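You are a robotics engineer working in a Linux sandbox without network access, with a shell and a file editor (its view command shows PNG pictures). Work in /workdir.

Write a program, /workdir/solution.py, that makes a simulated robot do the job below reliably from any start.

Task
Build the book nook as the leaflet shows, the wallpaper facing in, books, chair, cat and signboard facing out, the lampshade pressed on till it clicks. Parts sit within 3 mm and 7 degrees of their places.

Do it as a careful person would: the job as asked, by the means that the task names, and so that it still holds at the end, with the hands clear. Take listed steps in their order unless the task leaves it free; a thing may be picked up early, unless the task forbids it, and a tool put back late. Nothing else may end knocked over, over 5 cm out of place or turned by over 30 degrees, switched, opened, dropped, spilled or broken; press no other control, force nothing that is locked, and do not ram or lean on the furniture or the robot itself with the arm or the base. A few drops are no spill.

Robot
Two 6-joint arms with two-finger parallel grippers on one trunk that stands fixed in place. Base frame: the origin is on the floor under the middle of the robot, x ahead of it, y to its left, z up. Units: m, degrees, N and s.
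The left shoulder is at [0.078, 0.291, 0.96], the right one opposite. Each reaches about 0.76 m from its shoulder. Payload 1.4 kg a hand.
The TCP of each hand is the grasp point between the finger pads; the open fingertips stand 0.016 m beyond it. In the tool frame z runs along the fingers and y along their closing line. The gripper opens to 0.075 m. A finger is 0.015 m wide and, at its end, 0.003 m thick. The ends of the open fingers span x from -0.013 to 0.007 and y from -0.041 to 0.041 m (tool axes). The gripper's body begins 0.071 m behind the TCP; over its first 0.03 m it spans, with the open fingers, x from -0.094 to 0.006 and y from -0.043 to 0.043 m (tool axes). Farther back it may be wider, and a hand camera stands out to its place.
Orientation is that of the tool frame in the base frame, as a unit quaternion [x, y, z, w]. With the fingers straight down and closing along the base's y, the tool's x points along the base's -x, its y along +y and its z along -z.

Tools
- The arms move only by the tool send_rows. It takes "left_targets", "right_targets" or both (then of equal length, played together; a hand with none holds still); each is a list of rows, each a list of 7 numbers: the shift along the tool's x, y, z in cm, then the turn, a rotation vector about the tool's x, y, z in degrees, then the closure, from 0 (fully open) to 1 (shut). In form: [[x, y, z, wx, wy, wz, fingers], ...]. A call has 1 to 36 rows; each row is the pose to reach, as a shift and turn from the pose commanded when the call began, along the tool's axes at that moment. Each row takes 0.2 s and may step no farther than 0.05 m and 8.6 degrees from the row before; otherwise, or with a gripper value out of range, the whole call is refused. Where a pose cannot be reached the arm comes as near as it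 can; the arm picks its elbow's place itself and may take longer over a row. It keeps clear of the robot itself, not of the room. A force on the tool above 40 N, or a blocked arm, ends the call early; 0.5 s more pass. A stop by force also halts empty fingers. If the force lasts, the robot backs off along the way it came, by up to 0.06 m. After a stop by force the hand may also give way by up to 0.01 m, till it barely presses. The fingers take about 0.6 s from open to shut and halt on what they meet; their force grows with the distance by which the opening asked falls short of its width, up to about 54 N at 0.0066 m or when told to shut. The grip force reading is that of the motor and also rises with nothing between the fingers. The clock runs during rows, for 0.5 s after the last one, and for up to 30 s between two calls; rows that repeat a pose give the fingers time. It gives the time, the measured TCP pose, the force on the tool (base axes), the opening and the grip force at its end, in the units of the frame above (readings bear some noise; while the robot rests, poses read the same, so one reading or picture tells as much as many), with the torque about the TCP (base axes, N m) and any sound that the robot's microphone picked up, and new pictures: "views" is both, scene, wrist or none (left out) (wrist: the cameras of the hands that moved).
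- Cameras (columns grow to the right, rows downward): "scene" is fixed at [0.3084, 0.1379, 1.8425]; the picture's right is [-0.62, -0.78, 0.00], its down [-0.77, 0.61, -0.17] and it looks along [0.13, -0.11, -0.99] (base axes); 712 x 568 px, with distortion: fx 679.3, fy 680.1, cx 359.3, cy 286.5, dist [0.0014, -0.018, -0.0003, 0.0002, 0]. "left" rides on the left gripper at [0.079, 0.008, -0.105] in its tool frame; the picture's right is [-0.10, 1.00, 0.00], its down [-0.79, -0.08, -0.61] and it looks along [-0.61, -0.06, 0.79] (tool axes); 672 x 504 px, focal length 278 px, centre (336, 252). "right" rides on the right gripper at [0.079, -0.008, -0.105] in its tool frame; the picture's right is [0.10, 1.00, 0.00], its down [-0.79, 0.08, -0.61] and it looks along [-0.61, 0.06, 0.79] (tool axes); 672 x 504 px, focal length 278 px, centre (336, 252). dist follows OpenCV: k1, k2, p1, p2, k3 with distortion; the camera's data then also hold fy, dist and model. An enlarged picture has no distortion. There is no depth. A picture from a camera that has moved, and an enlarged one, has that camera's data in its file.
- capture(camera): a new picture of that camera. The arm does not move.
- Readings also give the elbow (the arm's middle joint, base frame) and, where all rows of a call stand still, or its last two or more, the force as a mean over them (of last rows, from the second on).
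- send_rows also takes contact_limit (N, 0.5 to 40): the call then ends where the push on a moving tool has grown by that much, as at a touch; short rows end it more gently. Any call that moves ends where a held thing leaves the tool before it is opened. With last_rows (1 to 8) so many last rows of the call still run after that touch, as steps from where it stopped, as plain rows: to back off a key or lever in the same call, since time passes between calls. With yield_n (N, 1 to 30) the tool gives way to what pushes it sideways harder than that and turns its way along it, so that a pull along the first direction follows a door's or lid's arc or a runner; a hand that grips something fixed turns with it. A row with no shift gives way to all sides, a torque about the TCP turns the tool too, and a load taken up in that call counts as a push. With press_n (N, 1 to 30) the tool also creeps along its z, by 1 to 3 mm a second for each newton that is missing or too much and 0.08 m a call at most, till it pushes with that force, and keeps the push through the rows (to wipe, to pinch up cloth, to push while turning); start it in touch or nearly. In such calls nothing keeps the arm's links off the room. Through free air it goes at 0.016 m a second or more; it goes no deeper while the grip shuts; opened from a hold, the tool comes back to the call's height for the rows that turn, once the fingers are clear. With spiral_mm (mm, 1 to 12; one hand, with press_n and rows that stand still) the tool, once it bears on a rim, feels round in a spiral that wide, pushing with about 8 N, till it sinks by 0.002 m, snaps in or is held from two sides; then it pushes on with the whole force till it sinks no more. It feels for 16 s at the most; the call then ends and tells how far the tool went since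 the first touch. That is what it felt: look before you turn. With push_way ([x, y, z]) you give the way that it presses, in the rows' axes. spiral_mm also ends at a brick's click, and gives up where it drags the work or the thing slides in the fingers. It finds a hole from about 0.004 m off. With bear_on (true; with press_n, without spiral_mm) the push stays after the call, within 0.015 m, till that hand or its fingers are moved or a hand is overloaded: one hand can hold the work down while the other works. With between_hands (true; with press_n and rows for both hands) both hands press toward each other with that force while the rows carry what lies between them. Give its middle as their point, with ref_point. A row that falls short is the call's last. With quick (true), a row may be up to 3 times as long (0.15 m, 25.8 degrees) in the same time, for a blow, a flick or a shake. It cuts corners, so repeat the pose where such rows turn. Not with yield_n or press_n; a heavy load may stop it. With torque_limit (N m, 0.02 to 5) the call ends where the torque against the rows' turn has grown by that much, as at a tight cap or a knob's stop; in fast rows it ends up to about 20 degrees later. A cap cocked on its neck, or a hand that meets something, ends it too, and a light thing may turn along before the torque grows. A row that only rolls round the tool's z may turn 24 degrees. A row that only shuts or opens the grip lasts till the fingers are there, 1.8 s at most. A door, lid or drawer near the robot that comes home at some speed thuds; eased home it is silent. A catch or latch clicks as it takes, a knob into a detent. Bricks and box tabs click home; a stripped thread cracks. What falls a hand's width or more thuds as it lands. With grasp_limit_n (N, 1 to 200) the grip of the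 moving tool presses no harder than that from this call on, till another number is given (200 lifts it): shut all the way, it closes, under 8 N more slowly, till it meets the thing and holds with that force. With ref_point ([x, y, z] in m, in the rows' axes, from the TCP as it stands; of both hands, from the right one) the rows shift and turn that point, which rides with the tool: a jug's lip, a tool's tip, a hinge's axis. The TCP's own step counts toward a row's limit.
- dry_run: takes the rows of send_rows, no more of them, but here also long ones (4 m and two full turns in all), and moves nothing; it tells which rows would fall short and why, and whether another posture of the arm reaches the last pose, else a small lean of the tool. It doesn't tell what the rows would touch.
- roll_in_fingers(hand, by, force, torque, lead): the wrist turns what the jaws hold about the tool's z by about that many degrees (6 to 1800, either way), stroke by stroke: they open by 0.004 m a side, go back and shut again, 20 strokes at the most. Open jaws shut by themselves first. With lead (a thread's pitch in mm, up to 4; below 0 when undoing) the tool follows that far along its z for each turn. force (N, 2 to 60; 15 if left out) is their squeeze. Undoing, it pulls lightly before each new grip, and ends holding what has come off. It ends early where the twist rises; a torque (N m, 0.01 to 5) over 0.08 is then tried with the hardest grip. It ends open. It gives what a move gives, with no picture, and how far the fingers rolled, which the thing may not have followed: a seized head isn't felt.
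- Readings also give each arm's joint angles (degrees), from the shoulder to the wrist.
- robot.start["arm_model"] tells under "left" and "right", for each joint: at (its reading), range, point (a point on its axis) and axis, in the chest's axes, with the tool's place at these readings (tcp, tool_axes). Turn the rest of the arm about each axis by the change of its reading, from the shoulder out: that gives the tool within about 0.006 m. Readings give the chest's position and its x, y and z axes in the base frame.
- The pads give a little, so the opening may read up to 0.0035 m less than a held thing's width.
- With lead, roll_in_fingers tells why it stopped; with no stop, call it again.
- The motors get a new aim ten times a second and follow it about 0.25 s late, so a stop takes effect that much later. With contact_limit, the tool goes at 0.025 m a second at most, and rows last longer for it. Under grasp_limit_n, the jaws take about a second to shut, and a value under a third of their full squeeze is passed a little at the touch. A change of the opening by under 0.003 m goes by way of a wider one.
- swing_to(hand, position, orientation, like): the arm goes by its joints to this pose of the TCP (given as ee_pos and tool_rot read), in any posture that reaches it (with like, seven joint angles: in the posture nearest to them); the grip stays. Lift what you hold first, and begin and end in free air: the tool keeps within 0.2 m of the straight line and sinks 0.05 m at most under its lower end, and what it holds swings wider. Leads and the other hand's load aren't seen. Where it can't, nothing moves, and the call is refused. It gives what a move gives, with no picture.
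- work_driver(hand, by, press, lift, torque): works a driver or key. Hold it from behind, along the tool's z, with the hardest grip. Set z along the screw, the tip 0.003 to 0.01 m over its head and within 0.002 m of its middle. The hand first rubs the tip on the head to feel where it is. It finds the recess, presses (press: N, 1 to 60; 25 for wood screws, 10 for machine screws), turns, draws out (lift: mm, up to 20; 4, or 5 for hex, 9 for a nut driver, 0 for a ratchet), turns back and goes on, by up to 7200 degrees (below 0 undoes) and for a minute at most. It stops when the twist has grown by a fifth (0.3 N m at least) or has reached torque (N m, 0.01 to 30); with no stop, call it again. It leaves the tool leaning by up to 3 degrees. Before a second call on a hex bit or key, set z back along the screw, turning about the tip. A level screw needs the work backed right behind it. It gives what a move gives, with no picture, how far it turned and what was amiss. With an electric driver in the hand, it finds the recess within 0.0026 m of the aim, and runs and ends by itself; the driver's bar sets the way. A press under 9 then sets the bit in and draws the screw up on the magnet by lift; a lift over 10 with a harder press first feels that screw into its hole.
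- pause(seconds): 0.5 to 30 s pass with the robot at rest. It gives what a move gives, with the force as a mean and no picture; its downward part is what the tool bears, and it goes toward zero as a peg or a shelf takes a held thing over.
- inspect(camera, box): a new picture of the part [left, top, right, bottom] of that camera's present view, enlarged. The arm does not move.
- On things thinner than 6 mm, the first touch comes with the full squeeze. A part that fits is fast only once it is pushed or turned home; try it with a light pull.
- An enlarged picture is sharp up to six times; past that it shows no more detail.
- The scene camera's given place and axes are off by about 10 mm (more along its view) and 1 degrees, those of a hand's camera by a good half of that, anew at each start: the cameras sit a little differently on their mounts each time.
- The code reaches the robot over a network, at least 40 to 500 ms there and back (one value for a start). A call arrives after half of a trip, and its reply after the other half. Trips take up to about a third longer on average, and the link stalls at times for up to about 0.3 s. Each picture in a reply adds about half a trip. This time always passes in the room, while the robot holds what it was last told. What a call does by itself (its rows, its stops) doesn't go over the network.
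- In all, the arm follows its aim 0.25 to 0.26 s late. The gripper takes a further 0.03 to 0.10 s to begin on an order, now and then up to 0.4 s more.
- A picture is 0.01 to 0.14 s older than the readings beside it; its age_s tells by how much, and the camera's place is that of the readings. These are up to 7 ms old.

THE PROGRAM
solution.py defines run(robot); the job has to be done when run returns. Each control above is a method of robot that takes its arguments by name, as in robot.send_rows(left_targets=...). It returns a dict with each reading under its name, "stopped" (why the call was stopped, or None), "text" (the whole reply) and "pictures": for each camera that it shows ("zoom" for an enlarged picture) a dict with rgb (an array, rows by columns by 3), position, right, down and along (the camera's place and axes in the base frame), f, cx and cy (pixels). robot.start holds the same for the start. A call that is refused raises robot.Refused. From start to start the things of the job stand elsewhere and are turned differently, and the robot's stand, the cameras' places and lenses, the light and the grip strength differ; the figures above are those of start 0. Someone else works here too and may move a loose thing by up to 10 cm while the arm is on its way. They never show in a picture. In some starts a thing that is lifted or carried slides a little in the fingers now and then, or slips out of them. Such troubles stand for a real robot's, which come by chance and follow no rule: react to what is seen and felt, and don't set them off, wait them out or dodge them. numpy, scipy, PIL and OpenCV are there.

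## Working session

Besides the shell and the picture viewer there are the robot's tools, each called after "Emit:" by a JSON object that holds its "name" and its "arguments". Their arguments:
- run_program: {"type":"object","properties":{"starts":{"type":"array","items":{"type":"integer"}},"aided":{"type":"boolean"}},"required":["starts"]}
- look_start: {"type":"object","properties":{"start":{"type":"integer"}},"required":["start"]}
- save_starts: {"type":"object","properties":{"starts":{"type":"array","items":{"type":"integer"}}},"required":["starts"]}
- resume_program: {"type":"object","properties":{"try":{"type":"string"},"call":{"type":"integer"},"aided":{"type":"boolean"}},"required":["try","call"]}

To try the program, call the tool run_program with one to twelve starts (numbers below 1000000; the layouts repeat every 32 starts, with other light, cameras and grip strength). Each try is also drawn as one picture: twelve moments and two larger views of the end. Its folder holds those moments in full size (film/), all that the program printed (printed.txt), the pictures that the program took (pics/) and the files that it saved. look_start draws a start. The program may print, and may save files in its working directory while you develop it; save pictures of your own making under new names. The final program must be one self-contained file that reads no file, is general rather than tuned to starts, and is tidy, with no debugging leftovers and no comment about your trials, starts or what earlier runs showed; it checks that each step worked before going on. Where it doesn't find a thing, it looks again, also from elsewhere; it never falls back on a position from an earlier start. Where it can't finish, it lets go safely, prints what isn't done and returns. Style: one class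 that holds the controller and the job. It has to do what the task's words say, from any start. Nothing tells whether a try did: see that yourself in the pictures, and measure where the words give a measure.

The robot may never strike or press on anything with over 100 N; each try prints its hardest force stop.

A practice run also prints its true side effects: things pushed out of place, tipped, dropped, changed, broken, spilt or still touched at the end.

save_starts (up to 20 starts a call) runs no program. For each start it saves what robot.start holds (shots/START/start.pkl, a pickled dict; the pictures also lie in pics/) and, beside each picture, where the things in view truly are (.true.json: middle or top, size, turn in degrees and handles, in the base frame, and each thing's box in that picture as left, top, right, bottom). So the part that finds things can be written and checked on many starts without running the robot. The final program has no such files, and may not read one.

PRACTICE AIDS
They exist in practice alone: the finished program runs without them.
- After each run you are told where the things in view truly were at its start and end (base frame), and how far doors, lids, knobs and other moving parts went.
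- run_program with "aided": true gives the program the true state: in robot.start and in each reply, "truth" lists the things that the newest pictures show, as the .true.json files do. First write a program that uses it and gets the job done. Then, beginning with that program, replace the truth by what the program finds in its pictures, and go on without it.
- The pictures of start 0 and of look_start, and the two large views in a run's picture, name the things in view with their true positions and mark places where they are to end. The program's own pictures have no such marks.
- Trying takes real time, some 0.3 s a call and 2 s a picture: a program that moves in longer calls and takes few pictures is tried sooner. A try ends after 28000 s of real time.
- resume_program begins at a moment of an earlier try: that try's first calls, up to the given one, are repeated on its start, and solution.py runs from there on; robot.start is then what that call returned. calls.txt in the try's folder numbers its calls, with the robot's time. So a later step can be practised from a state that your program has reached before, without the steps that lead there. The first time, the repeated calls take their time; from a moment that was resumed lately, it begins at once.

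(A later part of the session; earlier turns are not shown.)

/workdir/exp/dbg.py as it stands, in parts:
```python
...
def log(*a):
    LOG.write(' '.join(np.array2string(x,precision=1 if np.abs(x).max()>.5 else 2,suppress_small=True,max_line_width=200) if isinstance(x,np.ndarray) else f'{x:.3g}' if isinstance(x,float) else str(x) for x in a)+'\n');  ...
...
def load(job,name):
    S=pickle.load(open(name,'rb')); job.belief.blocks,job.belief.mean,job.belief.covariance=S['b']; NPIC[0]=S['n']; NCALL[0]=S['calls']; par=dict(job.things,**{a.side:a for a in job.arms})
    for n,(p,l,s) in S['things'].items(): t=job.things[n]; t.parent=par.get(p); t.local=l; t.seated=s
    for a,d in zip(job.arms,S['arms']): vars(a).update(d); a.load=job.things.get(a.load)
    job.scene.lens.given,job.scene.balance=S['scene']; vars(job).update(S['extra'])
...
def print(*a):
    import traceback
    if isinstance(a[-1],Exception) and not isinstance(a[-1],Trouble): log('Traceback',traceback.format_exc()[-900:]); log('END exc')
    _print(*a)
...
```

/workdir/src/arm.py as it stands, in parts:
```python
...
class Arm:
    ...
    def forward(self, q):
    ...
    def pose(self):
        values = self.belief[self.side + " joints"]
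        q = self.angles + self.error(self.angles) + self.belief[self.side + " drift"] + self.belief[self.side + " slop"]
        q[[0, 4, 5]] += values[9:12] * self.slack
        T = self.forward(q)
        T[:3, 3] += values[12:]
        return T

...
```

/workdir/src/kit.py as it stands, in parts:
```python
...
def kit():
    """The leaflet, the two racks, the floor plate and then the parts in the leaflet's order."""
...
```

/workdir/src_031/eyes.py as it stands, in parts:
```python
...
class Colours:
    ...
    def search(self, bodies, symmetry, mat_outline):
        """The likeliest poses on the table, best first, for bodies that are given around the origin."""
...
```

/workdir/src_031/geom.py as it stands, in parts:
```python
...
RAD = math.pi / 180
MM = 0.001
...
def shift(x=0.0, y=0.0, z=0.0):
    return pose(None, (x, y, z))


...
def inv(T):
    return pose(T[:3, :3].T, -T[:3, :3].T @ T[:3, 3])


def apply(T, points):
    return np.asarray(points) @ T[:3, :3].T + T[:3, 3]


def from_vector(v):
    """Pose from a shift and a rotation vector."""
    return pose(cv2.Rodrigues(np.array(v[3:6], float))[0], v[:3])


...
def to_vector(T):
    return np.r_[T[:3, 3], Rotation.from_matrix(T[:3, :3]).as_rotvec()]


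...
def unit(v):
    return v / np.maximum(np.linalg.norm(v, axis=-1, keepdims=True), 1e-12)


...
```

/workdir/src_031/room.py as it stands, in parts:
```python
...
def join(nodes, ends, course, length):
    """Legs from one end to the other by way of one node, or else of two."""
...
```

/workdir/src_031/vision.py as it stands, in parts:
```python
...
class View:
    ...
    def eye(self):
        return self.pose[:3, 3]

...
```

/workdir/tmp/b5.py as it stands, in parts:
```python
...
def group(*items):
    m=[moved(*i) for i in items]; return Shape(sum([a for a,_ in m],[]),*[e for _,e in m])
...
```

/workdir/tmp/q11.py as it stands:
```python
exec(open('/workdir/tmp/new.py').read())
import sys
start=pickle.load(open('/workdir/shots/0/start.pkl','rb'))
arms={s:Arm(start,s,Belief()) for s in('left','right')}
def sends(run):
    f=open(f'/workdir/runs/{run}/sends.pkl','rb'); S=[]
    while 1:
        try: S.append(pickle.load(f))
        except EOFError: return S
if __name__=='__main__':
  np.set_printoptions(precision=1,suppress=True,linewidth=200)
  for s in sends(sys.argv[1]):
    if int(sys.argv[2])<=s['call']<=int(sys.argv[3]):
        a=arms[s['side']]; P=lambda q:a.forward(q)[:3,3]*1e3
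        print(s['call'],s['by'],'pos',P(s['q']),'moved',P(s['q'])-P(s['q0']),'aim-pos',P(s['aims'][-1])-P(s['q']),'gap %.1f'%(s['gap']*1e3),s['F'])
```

```bash
cd /workdir; cat > tmp/q23.py <<'EOF'
__name__='x'; exec(open('/workdir/tmp/q11.py').read())
np.set_printoptions(precision=1,suppress=True,linewidth=200,floatmode='fixed',sign=' ')
SC=np.r_[[1e3]*3,[1/RAD]*3]
def table(run,side):
    S={s['call']:s for s in sends(run)}
    calls=[int(l.split()[0]) for l in open(f'/workdir/runs/{run}/calls.txt') if 'inspect' in l]
    files=sorted(glob.glob(f'/workdir/runs/{run}/pics/*_zoom.json'),key=lambda f:int(os.path.basename(f).split('_')[0])); R=[]
    for c,f in zip(calls,files):
        if c-1 in S and S[c-1]['side']==side:
            s=S[c-1]; j=json.load(open(f)); T=arms[side].forward(s['q'])
            C=pose(Rotation.from_matrix(np.array([j['right'],j['down'],j['along']]).T).as_matrix(),j['position']); v=to_vector(inv(T)@C)*SC
            if abs(v[0]-79)<15 and abs(v[2]+105)<15: R.append((s,T,C,v))
    return R
if sys.argv[1:]:
  R=table(*sys.argv[1:3]); m=np.median([r[3] for r in R],0)
  for s,T,C,v in R[int(sys.argv[3]):int(sys.argv[4])]: print(s['call'],f"{s['by']:7}",'q',s['q']/RAD,'tool',(v-m)[:3],'base',T[:3,:3]@(v-m)[:3],'gap %.0f'%(s['gap']*1e3),'aim-pos',(arms[s['side']].forward(s['aims'][-1])-T)[:3,3]*1e3)
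EOF
python3 tmp/q23.py 032_start66 right 0 85
```

```text
36 follow  q [ 17.7  43.3  53.3  62.2 -24.5 -46.7] tool [ 0.2  0.2  0.3] base [-0.2  0.0 -0.3] gap 75 aim-pos [ 1.2  3.0 -3.6]
39 follow  q [ 10.9   4.8 112.8  30.6 -32.6 -47.1] tool [ 0.5  0.3 -0.5] base [-0.5 -0.5  0.0] gap 75 aim-pos [-1.0 -1.1  1.8]
41 follow  q [ 46.9 -17.2 132.0  18.7 -13.9 -18.4] tool [-0.0  0.1 -0.3] base [-0.2 -0.1  0.2] gap 75 aim-pos [-0.6 -0.6  0.1]
43 follow  q [ 42.2  31.9  83.4  19.3  17.9  15.1] tool [-0.8  0.2 -0.1] base [ 0.4  0.3  0.7] gap 75 aim-pos [ 2.7 -2.9 -2.8]
45 follow  q [ 66.5  23.2  83.0  75.6  41.4  96.2] tool [-1.0 -0.2  0.9] base [ 1.1 -0.8 -0.0] gap 75 aim-pos [-2.4  3.4  5.4]
51 follow  q [ -7.4  13.2 119.6  33.0 -26.2 -69.6] tool [ 0.6  0.1 -0.3] base [-0.4 -0.5 -0.0] gap 75 aim-pos [ 3.1  2.5  0.4]
53 follow  q [ 28.2  37.5  97.7  14.2  38.6  47.8] tool [-1.4  0.3  1.3] base [ 1.8 -0.7  0.2] gap 75 aim-pos [ 1.3  2.1 -1.2]
55 follow  q [ -5.1  61.0  52.4  24.7  -4.7 -10.1] tool [-1.2 -1.1  0.6] base [ 1.4 -0.9  0.4] gap 75 aim-pos [-1.3 -1.5 -5.4]
57 follow  q [ 36.6  24.7 109.7  18.2  -0.5  -6.9] tool [-0.1 -0.0 -0.3] base [-0.0 -0.1  0.3] gap 75 aim-pos [-2.0  0.7  4.3]
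59 follow  q [ 17.6  44.0  82.6  21.6  -6.8 -17.3] tool [-0.1 -0.2 -0.2] base [ 0.1 -0.2  0.2] gap 75 aim-pos [ 1.5 -1.0 -2.4]
122 follow  q [ 36.7  51.0  75.4  59.6  13.6 -54.2] tool [ 1.0  1.6  1.5] base [-1.5 -1.4 -1.2] gap 38 aim-pos [-2.2 -0.5 -6.8]
124 go      q [ 36.7  54.8  77.1  54.8  13.8 -53.6] tool [ 1.5  1.2  1.1] base [-1.1 -1.8 -0.7] gap 38 aim-pos [-2.6 -2.9 -5.2]
128 go      q [ 36.7  52.3  76.0  58.7  13.9 -54.0] tool [ 1.5  1.0  0.5] base [-0.9 -1.6 -0.2] gap 19 aim-pos [ 3.7  3.2  8.1]
130 follow  q [ 34.6  62.9  53.5  54.4 -14.3 109.9] tool [-1.2  0.5 -0.2] base [ 0.8 -1.0 -0.1] gap 19 aim-pos [-3.0  1.7 -4.0]
132 go      q [ 35.5  62.2  57.0  50.5 -13.2 111.1] tool [-1.0  0.3 -0.1] base [ 0.6 -0.9 -0.2] gap 19 aim-pos [ 1.7  3.2  8.2]
135 go      q [ 35.3  62.0  56.4  50.7 -13.4 110.2] tool [-1.0  0.6 -0.3] base [ 0.8 -0.8  0.0] gap 19 aim-pos [-1.7  0.8 -3.9]
138 relax   q [ 35.3  64.6  53.6  52.4 -13.6 110.7] tool [-0.8  0.5 -0.0] base [ 0.7 -0.6 -0.2] gap 19 aim-pos [-1.3 -2.6 -4.2]
141 go      q [ 35.1  62.4  50.7  57.9 -13.4 110.7] tool [-1.1  0.4 -0.2] base [ 0.6 -1.0 -0.1] gap 29 aim-pos [  2.5   2.6  13.3]
143 follow  q [-1.4 63.6 54.1 15.8 -3.9 -8.0] tool [-0.3 -0.4  0.7] base [ 0.8 -0.3 -0.2] gap 74 aim-pos [ -2.8  -0.5 -13.7]
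145 go      q [-1.1 67.4 56.0 10.4 -3.7 -7.5] tool [-0.8 -0.4  0.2] base [ 0.8 -0.3  0.5] gap 74 aim-pos [ -3.8   1.9 -11.0]
149 go      q [-0.8 65.4 55.1 13.8 -3.1 -8.1] tool [-0.4 -0.2  0.3] base [ 0.5 -0.1  0.1] gap 55 aim-pos [  4.9   0.5  17.9]
151 follow  q [ 50.1  42.0  88.7   5.8  27.5  25.6] tool [-0.9 -0.1  0.3] base [ 0.8  0.1  0.5] gap 55 aim-pos [ -3.0  -3.1 -10.0]
153 go      q [ 49.0  43.5  88.2   6.4  25.1  26.6] tool [-1.0 -0.2  0.4] base [ 1.0  0.1  0.5] gap 55 aim-pos [ 1.9  1.1 -2.6]
156 relax   q [ 49.1  45.5  85.8   8.4  25.2  26.6] tool [-1.0 -0.2  0.2] base [ 0.9 -0.0  0.6] gap 55 aim-pos [-2.4 -2.5 -4.6]
159 go      q [ 49.1  42.1  83.3  14.2  25.3  26.4] tool [-0.9 -0.1  0.1] base [ 0.7  0.1  0.6] gap 65 aim-pos [  1.4   3.1  13.0]
161 follow  q [  1.2  37.8  94.9  47.3 -28.0 -99.0] tool [ 1.1  2.5  0.6] base [-2.2 -1.1 -1.2] gap 74 aim-pos [-3.9 -2.1 -7.2]
163 go      q [  1.7  42.0  97.6  41.6 -27.9 -98.9] tool [ 0.5  1.0  0.0] base [-0.9 -0.6 -0.3] gap 74 aim-pos [-2.5  1.0 -5.7]
167 go      q [  1.9  39.7  95.4  45.6 -27.9 -98.6] tool [ 0.7  1.0 -0.4] base [-0.8 -1.0 -0.1] gap 55 aim-pos [  4.2   0.7  10.2]
169 follow  q [ 47.6  46.8  67.4  34.5  19.8  28.3] tool [-0.5 -0.4 -0.0] base [ 0.5 -0.3  0.4] gap 55 aim-pos [ 1.0  2.2 -1.5]
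171 go      q [ 46.7  48.4  66.4  34.0  18.5  28.7] tool [-0.7 -0.3 -0.2] base [ 0.5 -0.2  0.6] gap 55 aim-pos [ 2.2  2.2 -2.4]
174 relax   q [ 46.9  50.3  64.6  35.5  18.4  28.7] tool [ 0.1  0.0 -0.0] base [-0.1 -0.0 -0.0] gap 55 aim-pos [-3.3 -1.4 -4.2]
177 go      q [ 46.9  48.7  59.3  42.6  18.4  28.6] tool [-1.6  0.1 -0.5] base [ 1.0  0.4  1.3] gap 65 aim-pos [  1.5   3.0  12.6]
179 follow  q [ 15.0  20.8 127.2  13.8 -24.0 -59.8] tool [ 0.3  0.7 -0.1] base [-0.7 -0.2 -0.1] gap 35 aim-pos [-3.1 -0.6 -3.0]
181 go      q [ 15.5  26.3 129.2   6.7 -24.4 -59.4] tool [ 0.2  0.7 -0.3] base [-0.7 -0.1  0.1] gap 35 aim-pos [-3.6  1.3 -3.0]
185 go      q [ 15.3  21.2 127.7  12.3 -24.0 -60.0] tool [ 0.5  0.7 -0.4] base [-0.8 -0.5  0.0] gap 16 aim-pos [ 4.2  1.7  6.9]
187 follow  q [ 44.2  39.6  75.0  27.3   3.2   0.6] tool [-0.2  0.2 -0.4] base [-0.2  0.1  0.5] gap 16 aim-pos [ 2.7  5.6 -2.3]
189 go      q [ 44.3  42.9  71.5  28.9   3.5   0.9] tool [-0.0  0.2  0.0] base [-0.1  0.2 -0.0] gap 16 aim-pos [-0.9  1.3 -3.6]
192 relax   q [ 44.0  45.2  68.7  31.6   3.4   0.5] tool [-0.0 -0.1 -0.2] base [-0.0 -0.2  0.2] gap 16 aim-pos [-3.3 -1.1 -4.2]
195 go      q [ 44.1  44.2  64.0  37.8   3.5   0.5] tool [ 0.1 -0.1 -0.2] base [-0.1 -0.2  0.1] gap 26 aim-pos [  1.4   1.2  14.6]
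197 follow  q [ 29.9  19.4 115.1  27.0   1.4  -3.4] tool [ 0.6 -0.2 -0.0] base [-0.4 -0.5 -0.1] gap 30 aim-pos [-3.2 -3.9 -3.9]
199 go      q [ 29.7  25.3 119.5  17.3   1.4  -3.7] tool [ 0.7 -0.2  0.9] base [-0.2 -0.4 -1.1] gap 30 aim-pos [-3.2 -1.3 -4.6]
203 go      q [ 30.0  21.5 117.3  23.0   1.3  -3.4] tool [ 0.1 -0.5 -0.1] base [ 0.2 -0.5  0.1] gap 11 aim-pos [ 4.5  3.0  7.2]
205 follow  q [ 35.0  49.1  68.7  41.1   3.8   4.6] tool [ 0.0 -0.0 -0.4] base [-0.2 -0.1  0.3] gap 11 aim-pos [ 1.5  2.7 -3.5]
207 go      q [ 35.0  52.2  65.9  42.0   3.7   4.8] tool [ 0.4  0.1 -0.2] base [-0.4 -0.1  0.0] gap 11 aim-pos [ 0.3  1.8 -3.3]
210 relax   q [ 34.9  55.3  62.1  44.3   3.8   4.5] tool [ 0.3 -0.1  0.0] base [-0.2 -0.2 -0.1] gap 11 aim-pos [-1.8 -0.5 -2.8]
213 go      q [ 34.8  53.1  55.7  53.0   3.7   4.5] tool [ 0.2 -0.2 -0.4] base [-0.2 -0.4  0.3] gap 20 aim-pos [  2.2   2.2  12.8]
215 follow  q [ 23.3  51.3  73.4  37.2   3.4   4.4] tool [ 0.1 -0.2  0.3] base [ 0.0 -0.2 -0.3] gap 45 aim-pos [-0.6 -3.6 -7.9]
217 go      q [ 22.9  55.1  74.1  33.0   3.5   4.9] tool [-0.0 -0.6 -0.3] base [ 0.1 -0.6  0.3] gap 45 aim-pos [-3.0 -3.4 -8.7]
220 go      q [ 22.9  52.7  72.7  36.7   3.9   4.8] tool [ 0.0 -0.3  0.2] base [ 0.1 -0.2 -0.2] gap 24 aim-pos [  4.5   2.4  11.6]
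222 follow  q [ 34.7  59.9  40.1  65.1   3.0   4.9] tool [ 0.5 -0.3  0.3] base [-0.2 -0.5 -0.4] gap 24 aim-pos [-1.4  2.5 -6.8]
224 go      q [ 34.8  56.2  50.5  57.2   3.2   4.3] tool [ 0.6  0.1  0.2] base [-0.5 -0.2 -0.3] gap 24 aim-pos [ 2.0  2.2  6.2]
227 go      q [ 34.8  55.8  51.3  56.2   3.4   4.6] tool [ 0.3 -0.2 -0.1] base [-0.2 -0.3  0.1] gap 24 aim-pos [ 0.4  2.4  6.8]
230 relax   q [ 34.8  53.4  58.5  49.3   3.4   4.7] tool [ 0.5 -0.3 -0.1] base [-0.3 -0.5 -0.0] gap 24 aim-pos [-1.6 -0.0 -1.7]
233 go      q [ 34.8  52.2  54.0  55.0   3.4   4.7] tool [ 0.4 -0.4  0.3] base [-0.0 -0.5 -0.4] gap 34 aim-pos [  2.9   2.5  12.0]
235 follow  q [ -7.1  22.8 118.0  36.0   1.8 103.1] tool [-0.9  0.9  2.1] base [ 0.6 -1.3 -2.0] gap 56 aim-pos [-3.2  0.9 -5.3]
237 go      q [ -7.9  29.3 121.2  27.2   2.2 102.7] tool [-1.0  0.8  1.0] base [ 0.4 -1.3 -0.9] gap 56 aim-pos [-1.9 -0.0 -5.2]
241 go      q [ -7.2  25.3 119.1  32.4   1.8 102.9] tool [-1.3  1.4  0.2] base [ 0.8 -1.7 -0.1] gap 37 aim-pos [ 4.4 -0.3  6.6]
243 follow  q [ -0.8  37.1 101.0  40.0   2.0  -5.1] tool [ 0.3 -0.6  0.2] base [-0.3 -0.6 -0.2] gap 37 aim-pos [-3.3  0.9 -4.6]
248 go      q [-0.9 34.9 99.1 44.0  2.0 -4.9] tool [ 0.0 -0.2  0.0] base [ 0.0 -0.2  0.0] gap 47 aim-pos [ 4.3  0.7  8.5]
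250 follow  q [ -3.1   8.1 158.0 -38.4  -1.8  -4.4] tool [-1.0 -0.4  0.6] base [ 1.1 -0.4  0.4] gap 56 aim-pos [-1.6  0.5 -3.6]
252 go      q [ -2.8  24.7 159.1 -55.7  -1.3  -4.3] tool [ 0.3 -0.2  1.0] base [ 0.6 -0.2 -0.8] gap 56 aim-pos [-0.3  1.0 -2.7]
256 go      q [ -2.9  16.5 157.7 -48.3  -2.0  -4.5] tool [-1.1 -0.3  0.8] base [ 1.3 -0.2  0.5] gap 37 aim-pos [ 2.9  1.0  5.5]
258 follow  q [ 46.3  36.4 110.5 -12.0  25.3  22.3] tool [-1.1 -0.6  0.1] base [ 0.9 -0.4  0.8] gap 37 aim-pos [-1.9 -1.7 -6.2]
260 go      q [ 46.5  37.9 112.3 -16.8  26.0  21.5] tool [-1.1 -0.3  0.3] base [ 1.0 -0.1  0.7] gap 37 aim-pos [-1.6 -1.3 -4.9]
263 relax   q [ 46.4  39.1 114.3 -22.1  26.4  21.8] tool [-0.9 -0.7  0.1] base [ 0.8 -0.6  0.7] gap 37 aim-pos [-3.7 -0.9 -4.8]
266 go      q [ 46.3  31.0 112.8 -12.6  25.8  21.6] tool [-1.2 -0.1  0.2] base [ 0.9  0.1  0.9] gap 47 aim-pos [ 2.3  3.0  8.0]
268 follow  q [16.6 46.2 85.0 45.5  1.8 -1.6] tool [ 0.6 -0.2  0.1] base [-0.5 -0.4 -0.1] gap 39 aim-pos [ 1.8 -0.8 -3.8]
270 go      q [16.5 48.2 87.7 41.0  2.0 -1.3] tool [ 0.4 -0.4  0.2] base [-0.3 -0.5 -0.2] gap 39 aim-pos [-2.1 -2.2 -5.9]
273 go      q [16.5 45.7 86.4 45.4  2.1 -1.3] tool [ 0.6 -0.7  0.1] base [-0.3 -0.9 -0.1] gap 19 aim-pos [ 5.4  1.6  8.3]
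275 follow  q [ 46.0  53.9  67.5  54.5   0.4 -58.6] tool [ 1.5  1.5  1.1] base [-1.0 -1.7 -1.2] gap 19 aim-pos [-2.3 -0.8 -5.7]
280 go      q [ 46.8  54.9  67.6  52.4   1.9 -58.2] tool [ 0.4  1.1 -0.0] base [-1.0 -0.7 -0.1] gap 19 aim-pos [-2.6 -0.3 -5.8]
283 go      q [ 46.9  54.7  68.4  52.6   1.7 -58.3] tool [ 1.4  1.8  0.7] base [-1.3 -1.8 -0.9] gap 19 aim-pos [-1.3  1.4 -4.1]
286 go      q [ 46.6  54.6  68.7  52.5   1.8 -58.1] tool [ 1.2  1.3 -0.1] base [-0.9 -1.5 -0.0] gap 19 aim-pos [ 1.4 -0.8 -3.9]
289 relax   q [ 46.6  57.4  64.8  55.1   1.9 -58.3] tool [ 0.7  1.2  0.1] base [-1.0 -1.0 -0.2] gap 19 aim-pos [-1.9  0.6 -2.3]
292 go      q [ 47.0  55.5  67.1  53.2   1.7 -58.1] tool [ 1.3  1.1  0.0] base [-0.7 -1.5 -0.1] gap 19 aim-pos [-1.3  2.4  6.2]
295 go      q [ 46.5  54.1  69.5  51.9   1.7 -58.2] tool [ 1.1  0.9  0.0] base [-0.6 -1.3 -0.1] gap 19 aim-pos [ 1.9  0.4 -4.0]
298 go      q [ 46.9  55.1  67.7  53.1   1.8 -58.3] tool [ 1.4  1.4 -0.7] base [-1.0 -1.7  0.6] gap 19 aim-pos [-1.7  0.9 -3.9]
301 relax   q [ 46.8  57.5  64.6  55.4   1.9 -58.2] tool [ 1.2  1.0  0.1] base [-0.7 -1.4 -0.2] gap 19 aim-pos [-2.1  0.7 -3.1]
309 go      q [ 46.6  55.0  68.0  52.7   2.0 -58.1] tool [ 1.0  1.1 -0.3] base [-0.8 -1.2  0.2] gap 19 aim-pos [ 1.5  1.9  6.9]
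312 go      q [ 46.9  54.9  68.2  52.6   1.8 -58.2] tool [ 0.9  1.2  0.0] base [-1.0 -1.2 -0.1] gap 19 aim-pos [-2.2  1.3 -3.4]
315 relax   q [ 46.9  58.3  64.2  55.0   1.7 -58.3] tool [ 1.4  1.0 -0.2] base [-0.6 -1.6  0.2] gap 19 aim-pos [-1.3  0.9 -2.1]
318 go      q [ 46.8  56.2  62.4  58.6   1.9 -58.3] tool [ 1.4  1.3  0.0] base [-0.9 -1.7 -0.1] gap 29 aim-pos [  2.5   3.1  10.4]
320 follow  q [ 20.8  49.1  83.7   8.9 -24.6 -33.7] tool [-0.2  0.2 -0.4] base [-0.3  0.0  0.4] gap 31 aim-pos [-2.7 -0.4 -7.9]
322 go      q [ 21.2  52.8  84.7   4.4 -24.7 -33.6] tool [-0.1  0.3 -0.4] base [-0.4 -0.1  0.3] gap 31 aim-pos [-3.6  3.2 -8.7]
326 go      q [ 21.3  50.4  83.0   7.9 -24.8 -33.7] tool [ 0.1  0.4 -0.5] base [-0.6 -0.1  0.2] gap 11 aim-pos [  3.7   2.9  12.3]
```

```bash
cd /workdir; cat > tmp/q24.py <<'EOF'
import sys; RUNS=sys.argv[1:]; sys.argv=sys.argv[:1]
exec(open('/workdir/tmp/q23.py').read())
np.set_printoptions(precision=2)
for run in RUNS:
  for side in('left','right'):
    R=table(run,side); A=np.concatenate([np.c_[np.eye(3),T[:3,:3].T] for s,T,C,v in R]); y=np.concatenate([r[3][:3] for r in R])
    x=np.linalg.lstsq(A,y,rcond=None)[0]; r=(y-A@x).reshape(-1,3)
    # model 2: the camera's error is a turn about a far point / joint offsets
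    a=arms[side]; Js=[]
    for s,T,C,v in R:
        M=inv(T)@C; J=np.array([(inv(T)@a.forward(s['q']+1e-5*w)@M-M)[:3,3]/1e-5 for w in np.eye(6)]).T; Js.append(np.c_[np.eye(3),J*1e3*RAD])
    A2=np.concatenate(Js); x2=np.linalg.lstsq(A2,y,rcond=None)[0]
    print(run,side,'m',x[:3],'b',x[3:],'resid',r.std(0),'raw',y.reshape(-1,3).std(0),'| joints',x2[3:],(y-A2@x2).reshape(-1,3).std(0))
EOF
python3 tmp/q24.py 032_start66 032_start69 032_start74 031_start65 031_start66 031_start69 031_start74
```

```text
032_start66 left m [  79.24    7.80 -104.70] b [ 0.14  0.91  0.79] resid [ 0.27  0.21  0.27] raw [ 0.66  0.53  0.34] | joints [ 0.13 -0.05  0.01  0.04 -0.04 -9.38] [ 0.33  0.30  0.29]
032_start66 right m [  76.02   -7.41 -100.65] b [-0.14 -1.30  1.21] resid [ 0.29  0.26  0.35] raw [ 0.78  0.65  0.47] | joints [-0.12 -0.16  0.08  0.13  0.02  0.23] [ 0.36  0.44  0.42]
032_start69 left m [  79.13    7.76 -104.97] b [ 0.01 -0.76  0.37] resid [ 0.28  0.25  0.23] raw [ 0.48  0.45  0.26] | joints [-0.08 -0.02  0.02 -0.11  0.03 -2.98] [ 0.35  0.29  0.24]
032_start69 right m [  79.22   -7.78 -104.77] b [-0.24  1.11  1.11] resid [ 0.23  0.23  0.28] raw [ 0.61  0.79  0.44] | joints [ 0.12 -0.04 -0.17  0.13 -0.08  3.26] [ 0.42  0.40  0.31]
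032_start74 left m [  79.23    7.77 -104.81] b [ 0.22 -0.60  0.44] resid [ 0.22  0.21  0.21] raw [ 0.33  0.43  0.26] | joints [-0.05  0.00 -0.06 -0.05  0.02 -2.12] [ 0.29  0.27  0.24]
032_start74 right m [  79.20   -7.76 -104.86] b [-0.41  0.86  0.82] resid [ 0.22  0.20  0.18] raw [ 0.60  0.58  0.26] | joints [ 0.12 -0.05 -0.05  0.08 -0.04  2.91] [ 0.34  0.31  0.20]
031_start65 left m [  79.30    7.72 -104.47] b [-0.57 -0.47  0.85] resid [ 0.33  0.23  0.28] raw [ 0.48  0.30  0.34] | joints [-0.05 -0.07  0.04  0.02  0.03 -2.39] [ 0.37  0.24  0.31]
031_start65 right m [  79.20   -7.76 -104.83] b [ 0.66  0.77  0.97] resid [ 0.27  0.27  0.27] raw [ 0.70  0.76  0.42] | joints [ 0.04 -0.03 -0.22  0.09 -0.10  3.22] [ 0.37  0.39  0.35]
031_start66 left m [  79.21    7.72 -104.77] b [ 0.10  0.87  0.73] resid [ 0.23  0.23  0.19] raw [ 0.68  0.37  0.31] | joints [ 0.10 -0.07  0.05 -0.07 -0.04  3.31] [ 0.41  0.34  0.22]
031_start66 right m [  76.08   -7.35 -100.69] b [-0.09 -1.34  1.29] resid [ 0.24  0.26  0.28] raw [ 0.73  0.63  0.43] | joints [-0.12 -0.12 -0.03  0.19  0.02  5.81] [ 0.39  0.42  0.37]
031_start69 left m [  79.18    7.77 -104.70] b [ 0.01 -0.77  0.64] resid [ 0.25  0.21  0.22] raw [ 0.44  0.37  0.28] | joints [-0.09  0.04 -0.08  0.02 -0.03 -3.89] [ 0.33  0.27  0.24]
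031_start69 right m [  79.22   -7.75 -104.75] b [-0.20  1.14  1.09] resid [ 0.27  0.24  0.26] raw [ 0.63  0.86  0.47] | joints [ 0.13  0.00 -0.28  0.27 -0.06  5.22] [ 0.40  0.36  0.29]
031_start74 left m [  79.18    7.84 -104.78] b [ 0.11 -0.70  0.45] resid [ 0.24  0.22  0.21] raw [ 0.40  0.42  0.28] | joints [-0.04 -0.05 -0.05 -0.00  0.06 -5.64] [ 0.35  0.30  0.24]
031_start74 right m [  79.20   -7.74 -104.71] b [-0.42  0.83  0.98] resid [ 0.26  0.24  0.22] raw [ 0.60  0.49  0.34] | joints [ 0.09 -0.05 -0.00  0.01 -0.02  6.41] [ 0.33  0.33  0.23]
```

```bash
cd /workdir; cat > tmp/q25.py <<'EOF'
import sys; RUNS=sys.argv[1:]; sys.argv=sys.argv[:1]
exec(open('/workdir/tmp/q23.py').read())
np.set_printoptions(precision=2); by={}
for run in RUNS:
  for side in('left','right'):
    R=table(run,side); A=np.concatenate([np.c_[np.eye(3),T[:3,:3].T] for s,T,C,v in R]); y=np.concatenate([r[3][:3] for r in R])
    x=np.linalg.lstsq(A,y,rcond=None)[0]; r=(y-A@x).reshape(-1,3); rot=np.median([r_[3][3:] for r_ in R],0)
    M=from_vector(np.r_[x[:3]*MM,rot*RAD])
    for (s,T,C,v),e in zip(R,r):
        T2=shift(*-x[3:]*MM)@C@inv(M); by.setdefault(s['by'],[]).append((np.linalg.norm(e),np.linalg.norm((T2-T)[:3,3])*1e3,np.linalg.norm(v[3:]-rot)))
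for k,v in by.items(): print(k,len(v),'camera',np.percentile(np.array(v)[:,0],[50,90,98,100]),'tcp',np.percentile(np.array(v)[:,1],[50,90,98,100]),'rot',np.percentile(np.array(v)[:,2],[50,90,98,100]))
EOF
python3 tmp/q25.py 032_start66 032_start69 032_start74 031_start65 031_start66 031_start69 031_start74; grep -n "def paced" -A22 src/room.py
```

```text
follow 486 camera [ 0.32  0.61  1.19  1.91] tcp [ 0.31  0.71  1.37  1.96] rot [ 0.10  0.16  0.27  0.46]
go 795 camera [ 0.31  0.59  0.93  2.32] tcp [ 0.29  0.56  1.05  2.79] rot [ 0.09  0.15  0.20  0.38]
relax 256 camera [ 0.31  0.60  0.83  1.77] tcp [ 0.30  0.60  0.94  1.85] rot [ 0.09  0.15  0.20  0.28]
take 1 camera [ 0.36  0.36  0.36  0.36] tcp [ 0.38  0.38  0.38  0.38] rot [ 0.07  0.07  0.07  0.07]
166:def paced(states, room, cloud):
167-    """One state for each row: slow at the ends, at sharp corners and where there is little room."""
168-    steps = np.diff(states, axis=0) * (1, 1, 1, 0.27, 0.27)
169-    keep = np.linalg.norm(steps, axis=1) > 1e-5
170-    states, steps = states[np.r_[True, keep]], steps[keep]
171-    along = np.cumsum(np.r_[0, np.linalg.norm(steps, axis=1)])
172-    straight = np.r_[-1, (unit(steps[1:]) * unit(steps[:-1])).sum(1), -1][:len(along)]
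173-
174-    def at(places):
175-        return np.stack([np.interp(places, along, column) for column in states.T], -1)
176-
177-    places, rows = np.r_[along, np.arange(0, along[-1], 8 * MM)], [0.0]
178-    limits = 5 * MM + room.clearance(poses_of(at(places)), cloud)
179-    limits[:len(along)] *= np.maximum(straight, 5 * MM / limits[:len(along)])
180-    while rows[-1] < along[-1]:
181-        rows.append(rows[-1] + np.sqrt(limits ** 2 + 8 * MM * np.abs(places - rows[-1])).min())
182-    return at(np.array(rows[1:] or [1.0]) * along[-1] / max(rows[-1], 1e-9))
183-
184-
185-def ramp(value, least, plenty):
186-    """A cost that is 0 where there is plenty, 2 at the least that will do and endless below."""
187-    return np.where(value < least, np.inf, 2 * (np.maximum(plenty - value, 0) / (plenty - least)) ** 2)
188-
```

```bash
cd /workdir; cat > tmp/q26.py <<'EOF'
__name__='x'; exec(open('/workdir/tmp/tea.py').read())
import collections
K={k.name:k for k in kit()}; rows=collections.defaultdict(list)
for d in sorted(glob.glob('/workdir/runs/03[1-9]_start*')+glob.glob('/workdir/runs/0[4-9]*_start*')):
    if sys.argv[1:] and d.split('/')[-1][:3] not in sys.argv[1:]: continue
    F={f['n']:f for f in rd(d+'/fits.pkl') if f['name']=='floor'}; last=None
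    for l in open(d+'/log.txt'):
        m=re.search(r'look p(\d+) (.*?) before \[(.*?)\] after \[(.*?)\]',l)
        if m: last=(m.group(2),np.array(m.group(4).split(),float),int(m.group(1)))
        m=re.search(r'APPROVE p\d+ (.*?) (True|False)',l)
        if m and last:
            f=F[last[2]]; u=unit(apply(inv(f['pose']@K[last[0]].seat),f['cam'][:3,3])); v=last[1][:3]
            rows[last[0]].append(f"{d[-2:]}: h{v[2]:.1f} a{np.linalg.norm(np.cross(v,u)):.1f} d{v@u:.1f}{'' if m.group(2)=='True' else '!'}")
for k,v in rows.items(): print(f'{k:12}',' | '.join(v))
EOF
python3 tmp/q26.py
```

```text
red shelf    65: h-0.0 a0.2 d-0.3 | 66: h-0.3 a0.1 d-0.3 | 69: h-0.0 a0.4 d-0.3 | 74: h0.7 a0.6 d0.4 | 66: h0.2 a0.5 d0.1 | 69: h0.4 a0.2 d0.3 | 74: h-1.0 a1.3 d-0.2
green shelf  65: h0.0 a0.5 d-0.3 | 66: h0.1 a0.5 d0.0 | 69: h0.3 a0.1 d0.5 | 74: h0.3 a0.5 d0.4 | 66: h-0.0 a0.2 d0.2 | 69: h0.2 a0.5 d0.1 | 74: h0.2 a0.8 d0.3
blue shelf   65: h-0.0 a0.5 d0.2 | 66: h1.4 a0.7 d1.6 | 69: h0.1 a0.5 d0.3 | 74: h0.9 a0.1 d1.2 | 66: h0.0 a0.5 d0.7 | 69: h0.1 a0.5 d0.6 | 74: h0.0 a0.6 d-0.0
pot plant    65: h0.4 a0.4 d0.3 | 66: h0.9 a0.4 d1.3 | 69: h0.2 a0.3 d-0.6 | 74: h0.6 a0.6 d0.6 | 66: h0.6 a0.3 d1.1 | 69: h0.2 a0.3 d0.0 | 74: h0.3 a0.7 d-0.6
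lamp stand   65: h-0.1 a0.3 d-0.2 | 66: h-0.3 a0.5 d-0.0 | 69: h-0.0 a0.3 d-0.5 | 74: h0.0 a0.2 d-0.0 | 66: h-0.1 a0.3 d-0.0 | 69: h0.0 a0.2 d0.2 | 74: h-0.1 a0.2 d-0.2
lampshade    65: h3.5 a4.7 d-0.8 | 66: h-1.0 a0.2 d-1.3 | 69: h-1.8 a0.4 d-2.3 | 74: h-1.0 a0.9 d-3.0 | 66: h-1.1 a0.6 d-1.0 | 69: h2.6 a1.7 d2.1 | 74: h-1.0 a0.8 d-3.4
armchair     65: h-0.1 a0.6 d-1.3 | 69: h-0.0 a0.5 d-0.7 | 74: h-0.0 a0.2 d-0.5 | 66: h-0.1 a0.3 d-0.5 | 69: h-0.1 a0.6 d-0.3 | 74: h-0.0 a0.5 d-0.4
footstool    65: h-0.5 a0.1 d-0.7 | 69: h-0.1 a0.2 d-0.1 | 74: h-0.0 a0.3 d-0.1 | 66: h-0.5 a0.3 d-0.5 | 69: h0.0 a0.3 d0.3 | 74: h-0.6 a0.4 d-1.1
table leg    65: h-0.7 a0.5 d-0.9 | 69: h-0.9 a0.4 d-1.1 | 74: h0.1 a0.2 d0.0 | 66: h0.1 a0.2 d0.2 | 69: h-0.9 a0.9 d-1.2 | 74: h-0.4 a0.5 d-0.6
table disc   65: h0.2 a1.2 d0.6 | 69: h-0.1 a0.8 d-0.4 | 74: h-0.4 a0.3 d-0.6 | 66: h0.5 a0.4 d0.6 | 69: h-0.3 a0.9 d-0.6 | 74: h-0.4 a0.6 d-0.7
teapot       65: h-0.6 a0.5 d-2.1 | 69: h-0.8 a0.2 d-1.7 | 66: h1.2 a2.9 d1.4! | 69: h-0.3 a0.4 d-1.4 | 74: h-1.1 a1.0 d-1.3
railing      65: h0.4 a0.5 d0.7 | 69: h-0.2 a0.5 d-0.0 | 69: h-0.2 a0.1 d-0.2 | 74: h-0.7 a0.4 d-0.7
cat          65: h-0.4 a0.3 d-0.3 | 69: h-0.6 a0.3 d-0.6 | 69: h-0.4 a0.2 d-0.5 | 74: h-1.1 a0.6 d-1.3
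window wall  65: h0.3 a0.4 d0.6 | 69: h0.1 a0.2 d0.2 | 69: h0.4 a0.5 d0.3 | 74: h-1.1 a1.4 d-0.4
picture wall 65: h0.0 a0.7 d0.3 | 69: h0.1 a0.5 d0.2 | 69: h0.2 a0.3 d0.1 | 74: h0.0 a0.9 d0.5
clock wall   65: h-0.0 a0.5 d0.7 | 69: h0.9 a1.3 d1.9 | 69: h-1.4 a1.0 d-1.9 | 74: h0.6 a0.3 d0.6
back beam    65: h0.3 a0.7 d-0.2 | 69: h0.3 a0.9 d-0.4 | 69: h0.0 a0.7 d-0.4 | 74: h0.3 a1.1 d-0.4
front beam   65: h0.6 a1.0 d-0.2 | 69: h2.4 a3.6 d0.9 | 69: h0.9 a1.7 d0.1 | 74: h0.1 a0.8 d-0.3
signboard    65: h0.3 a0.6 d-0.2 | 69: h-0.2 a0.2 d-0.2 | 69: h0.8 a1.1 d0.1 | 74: h-0.6 a0.6 d-1.2
```

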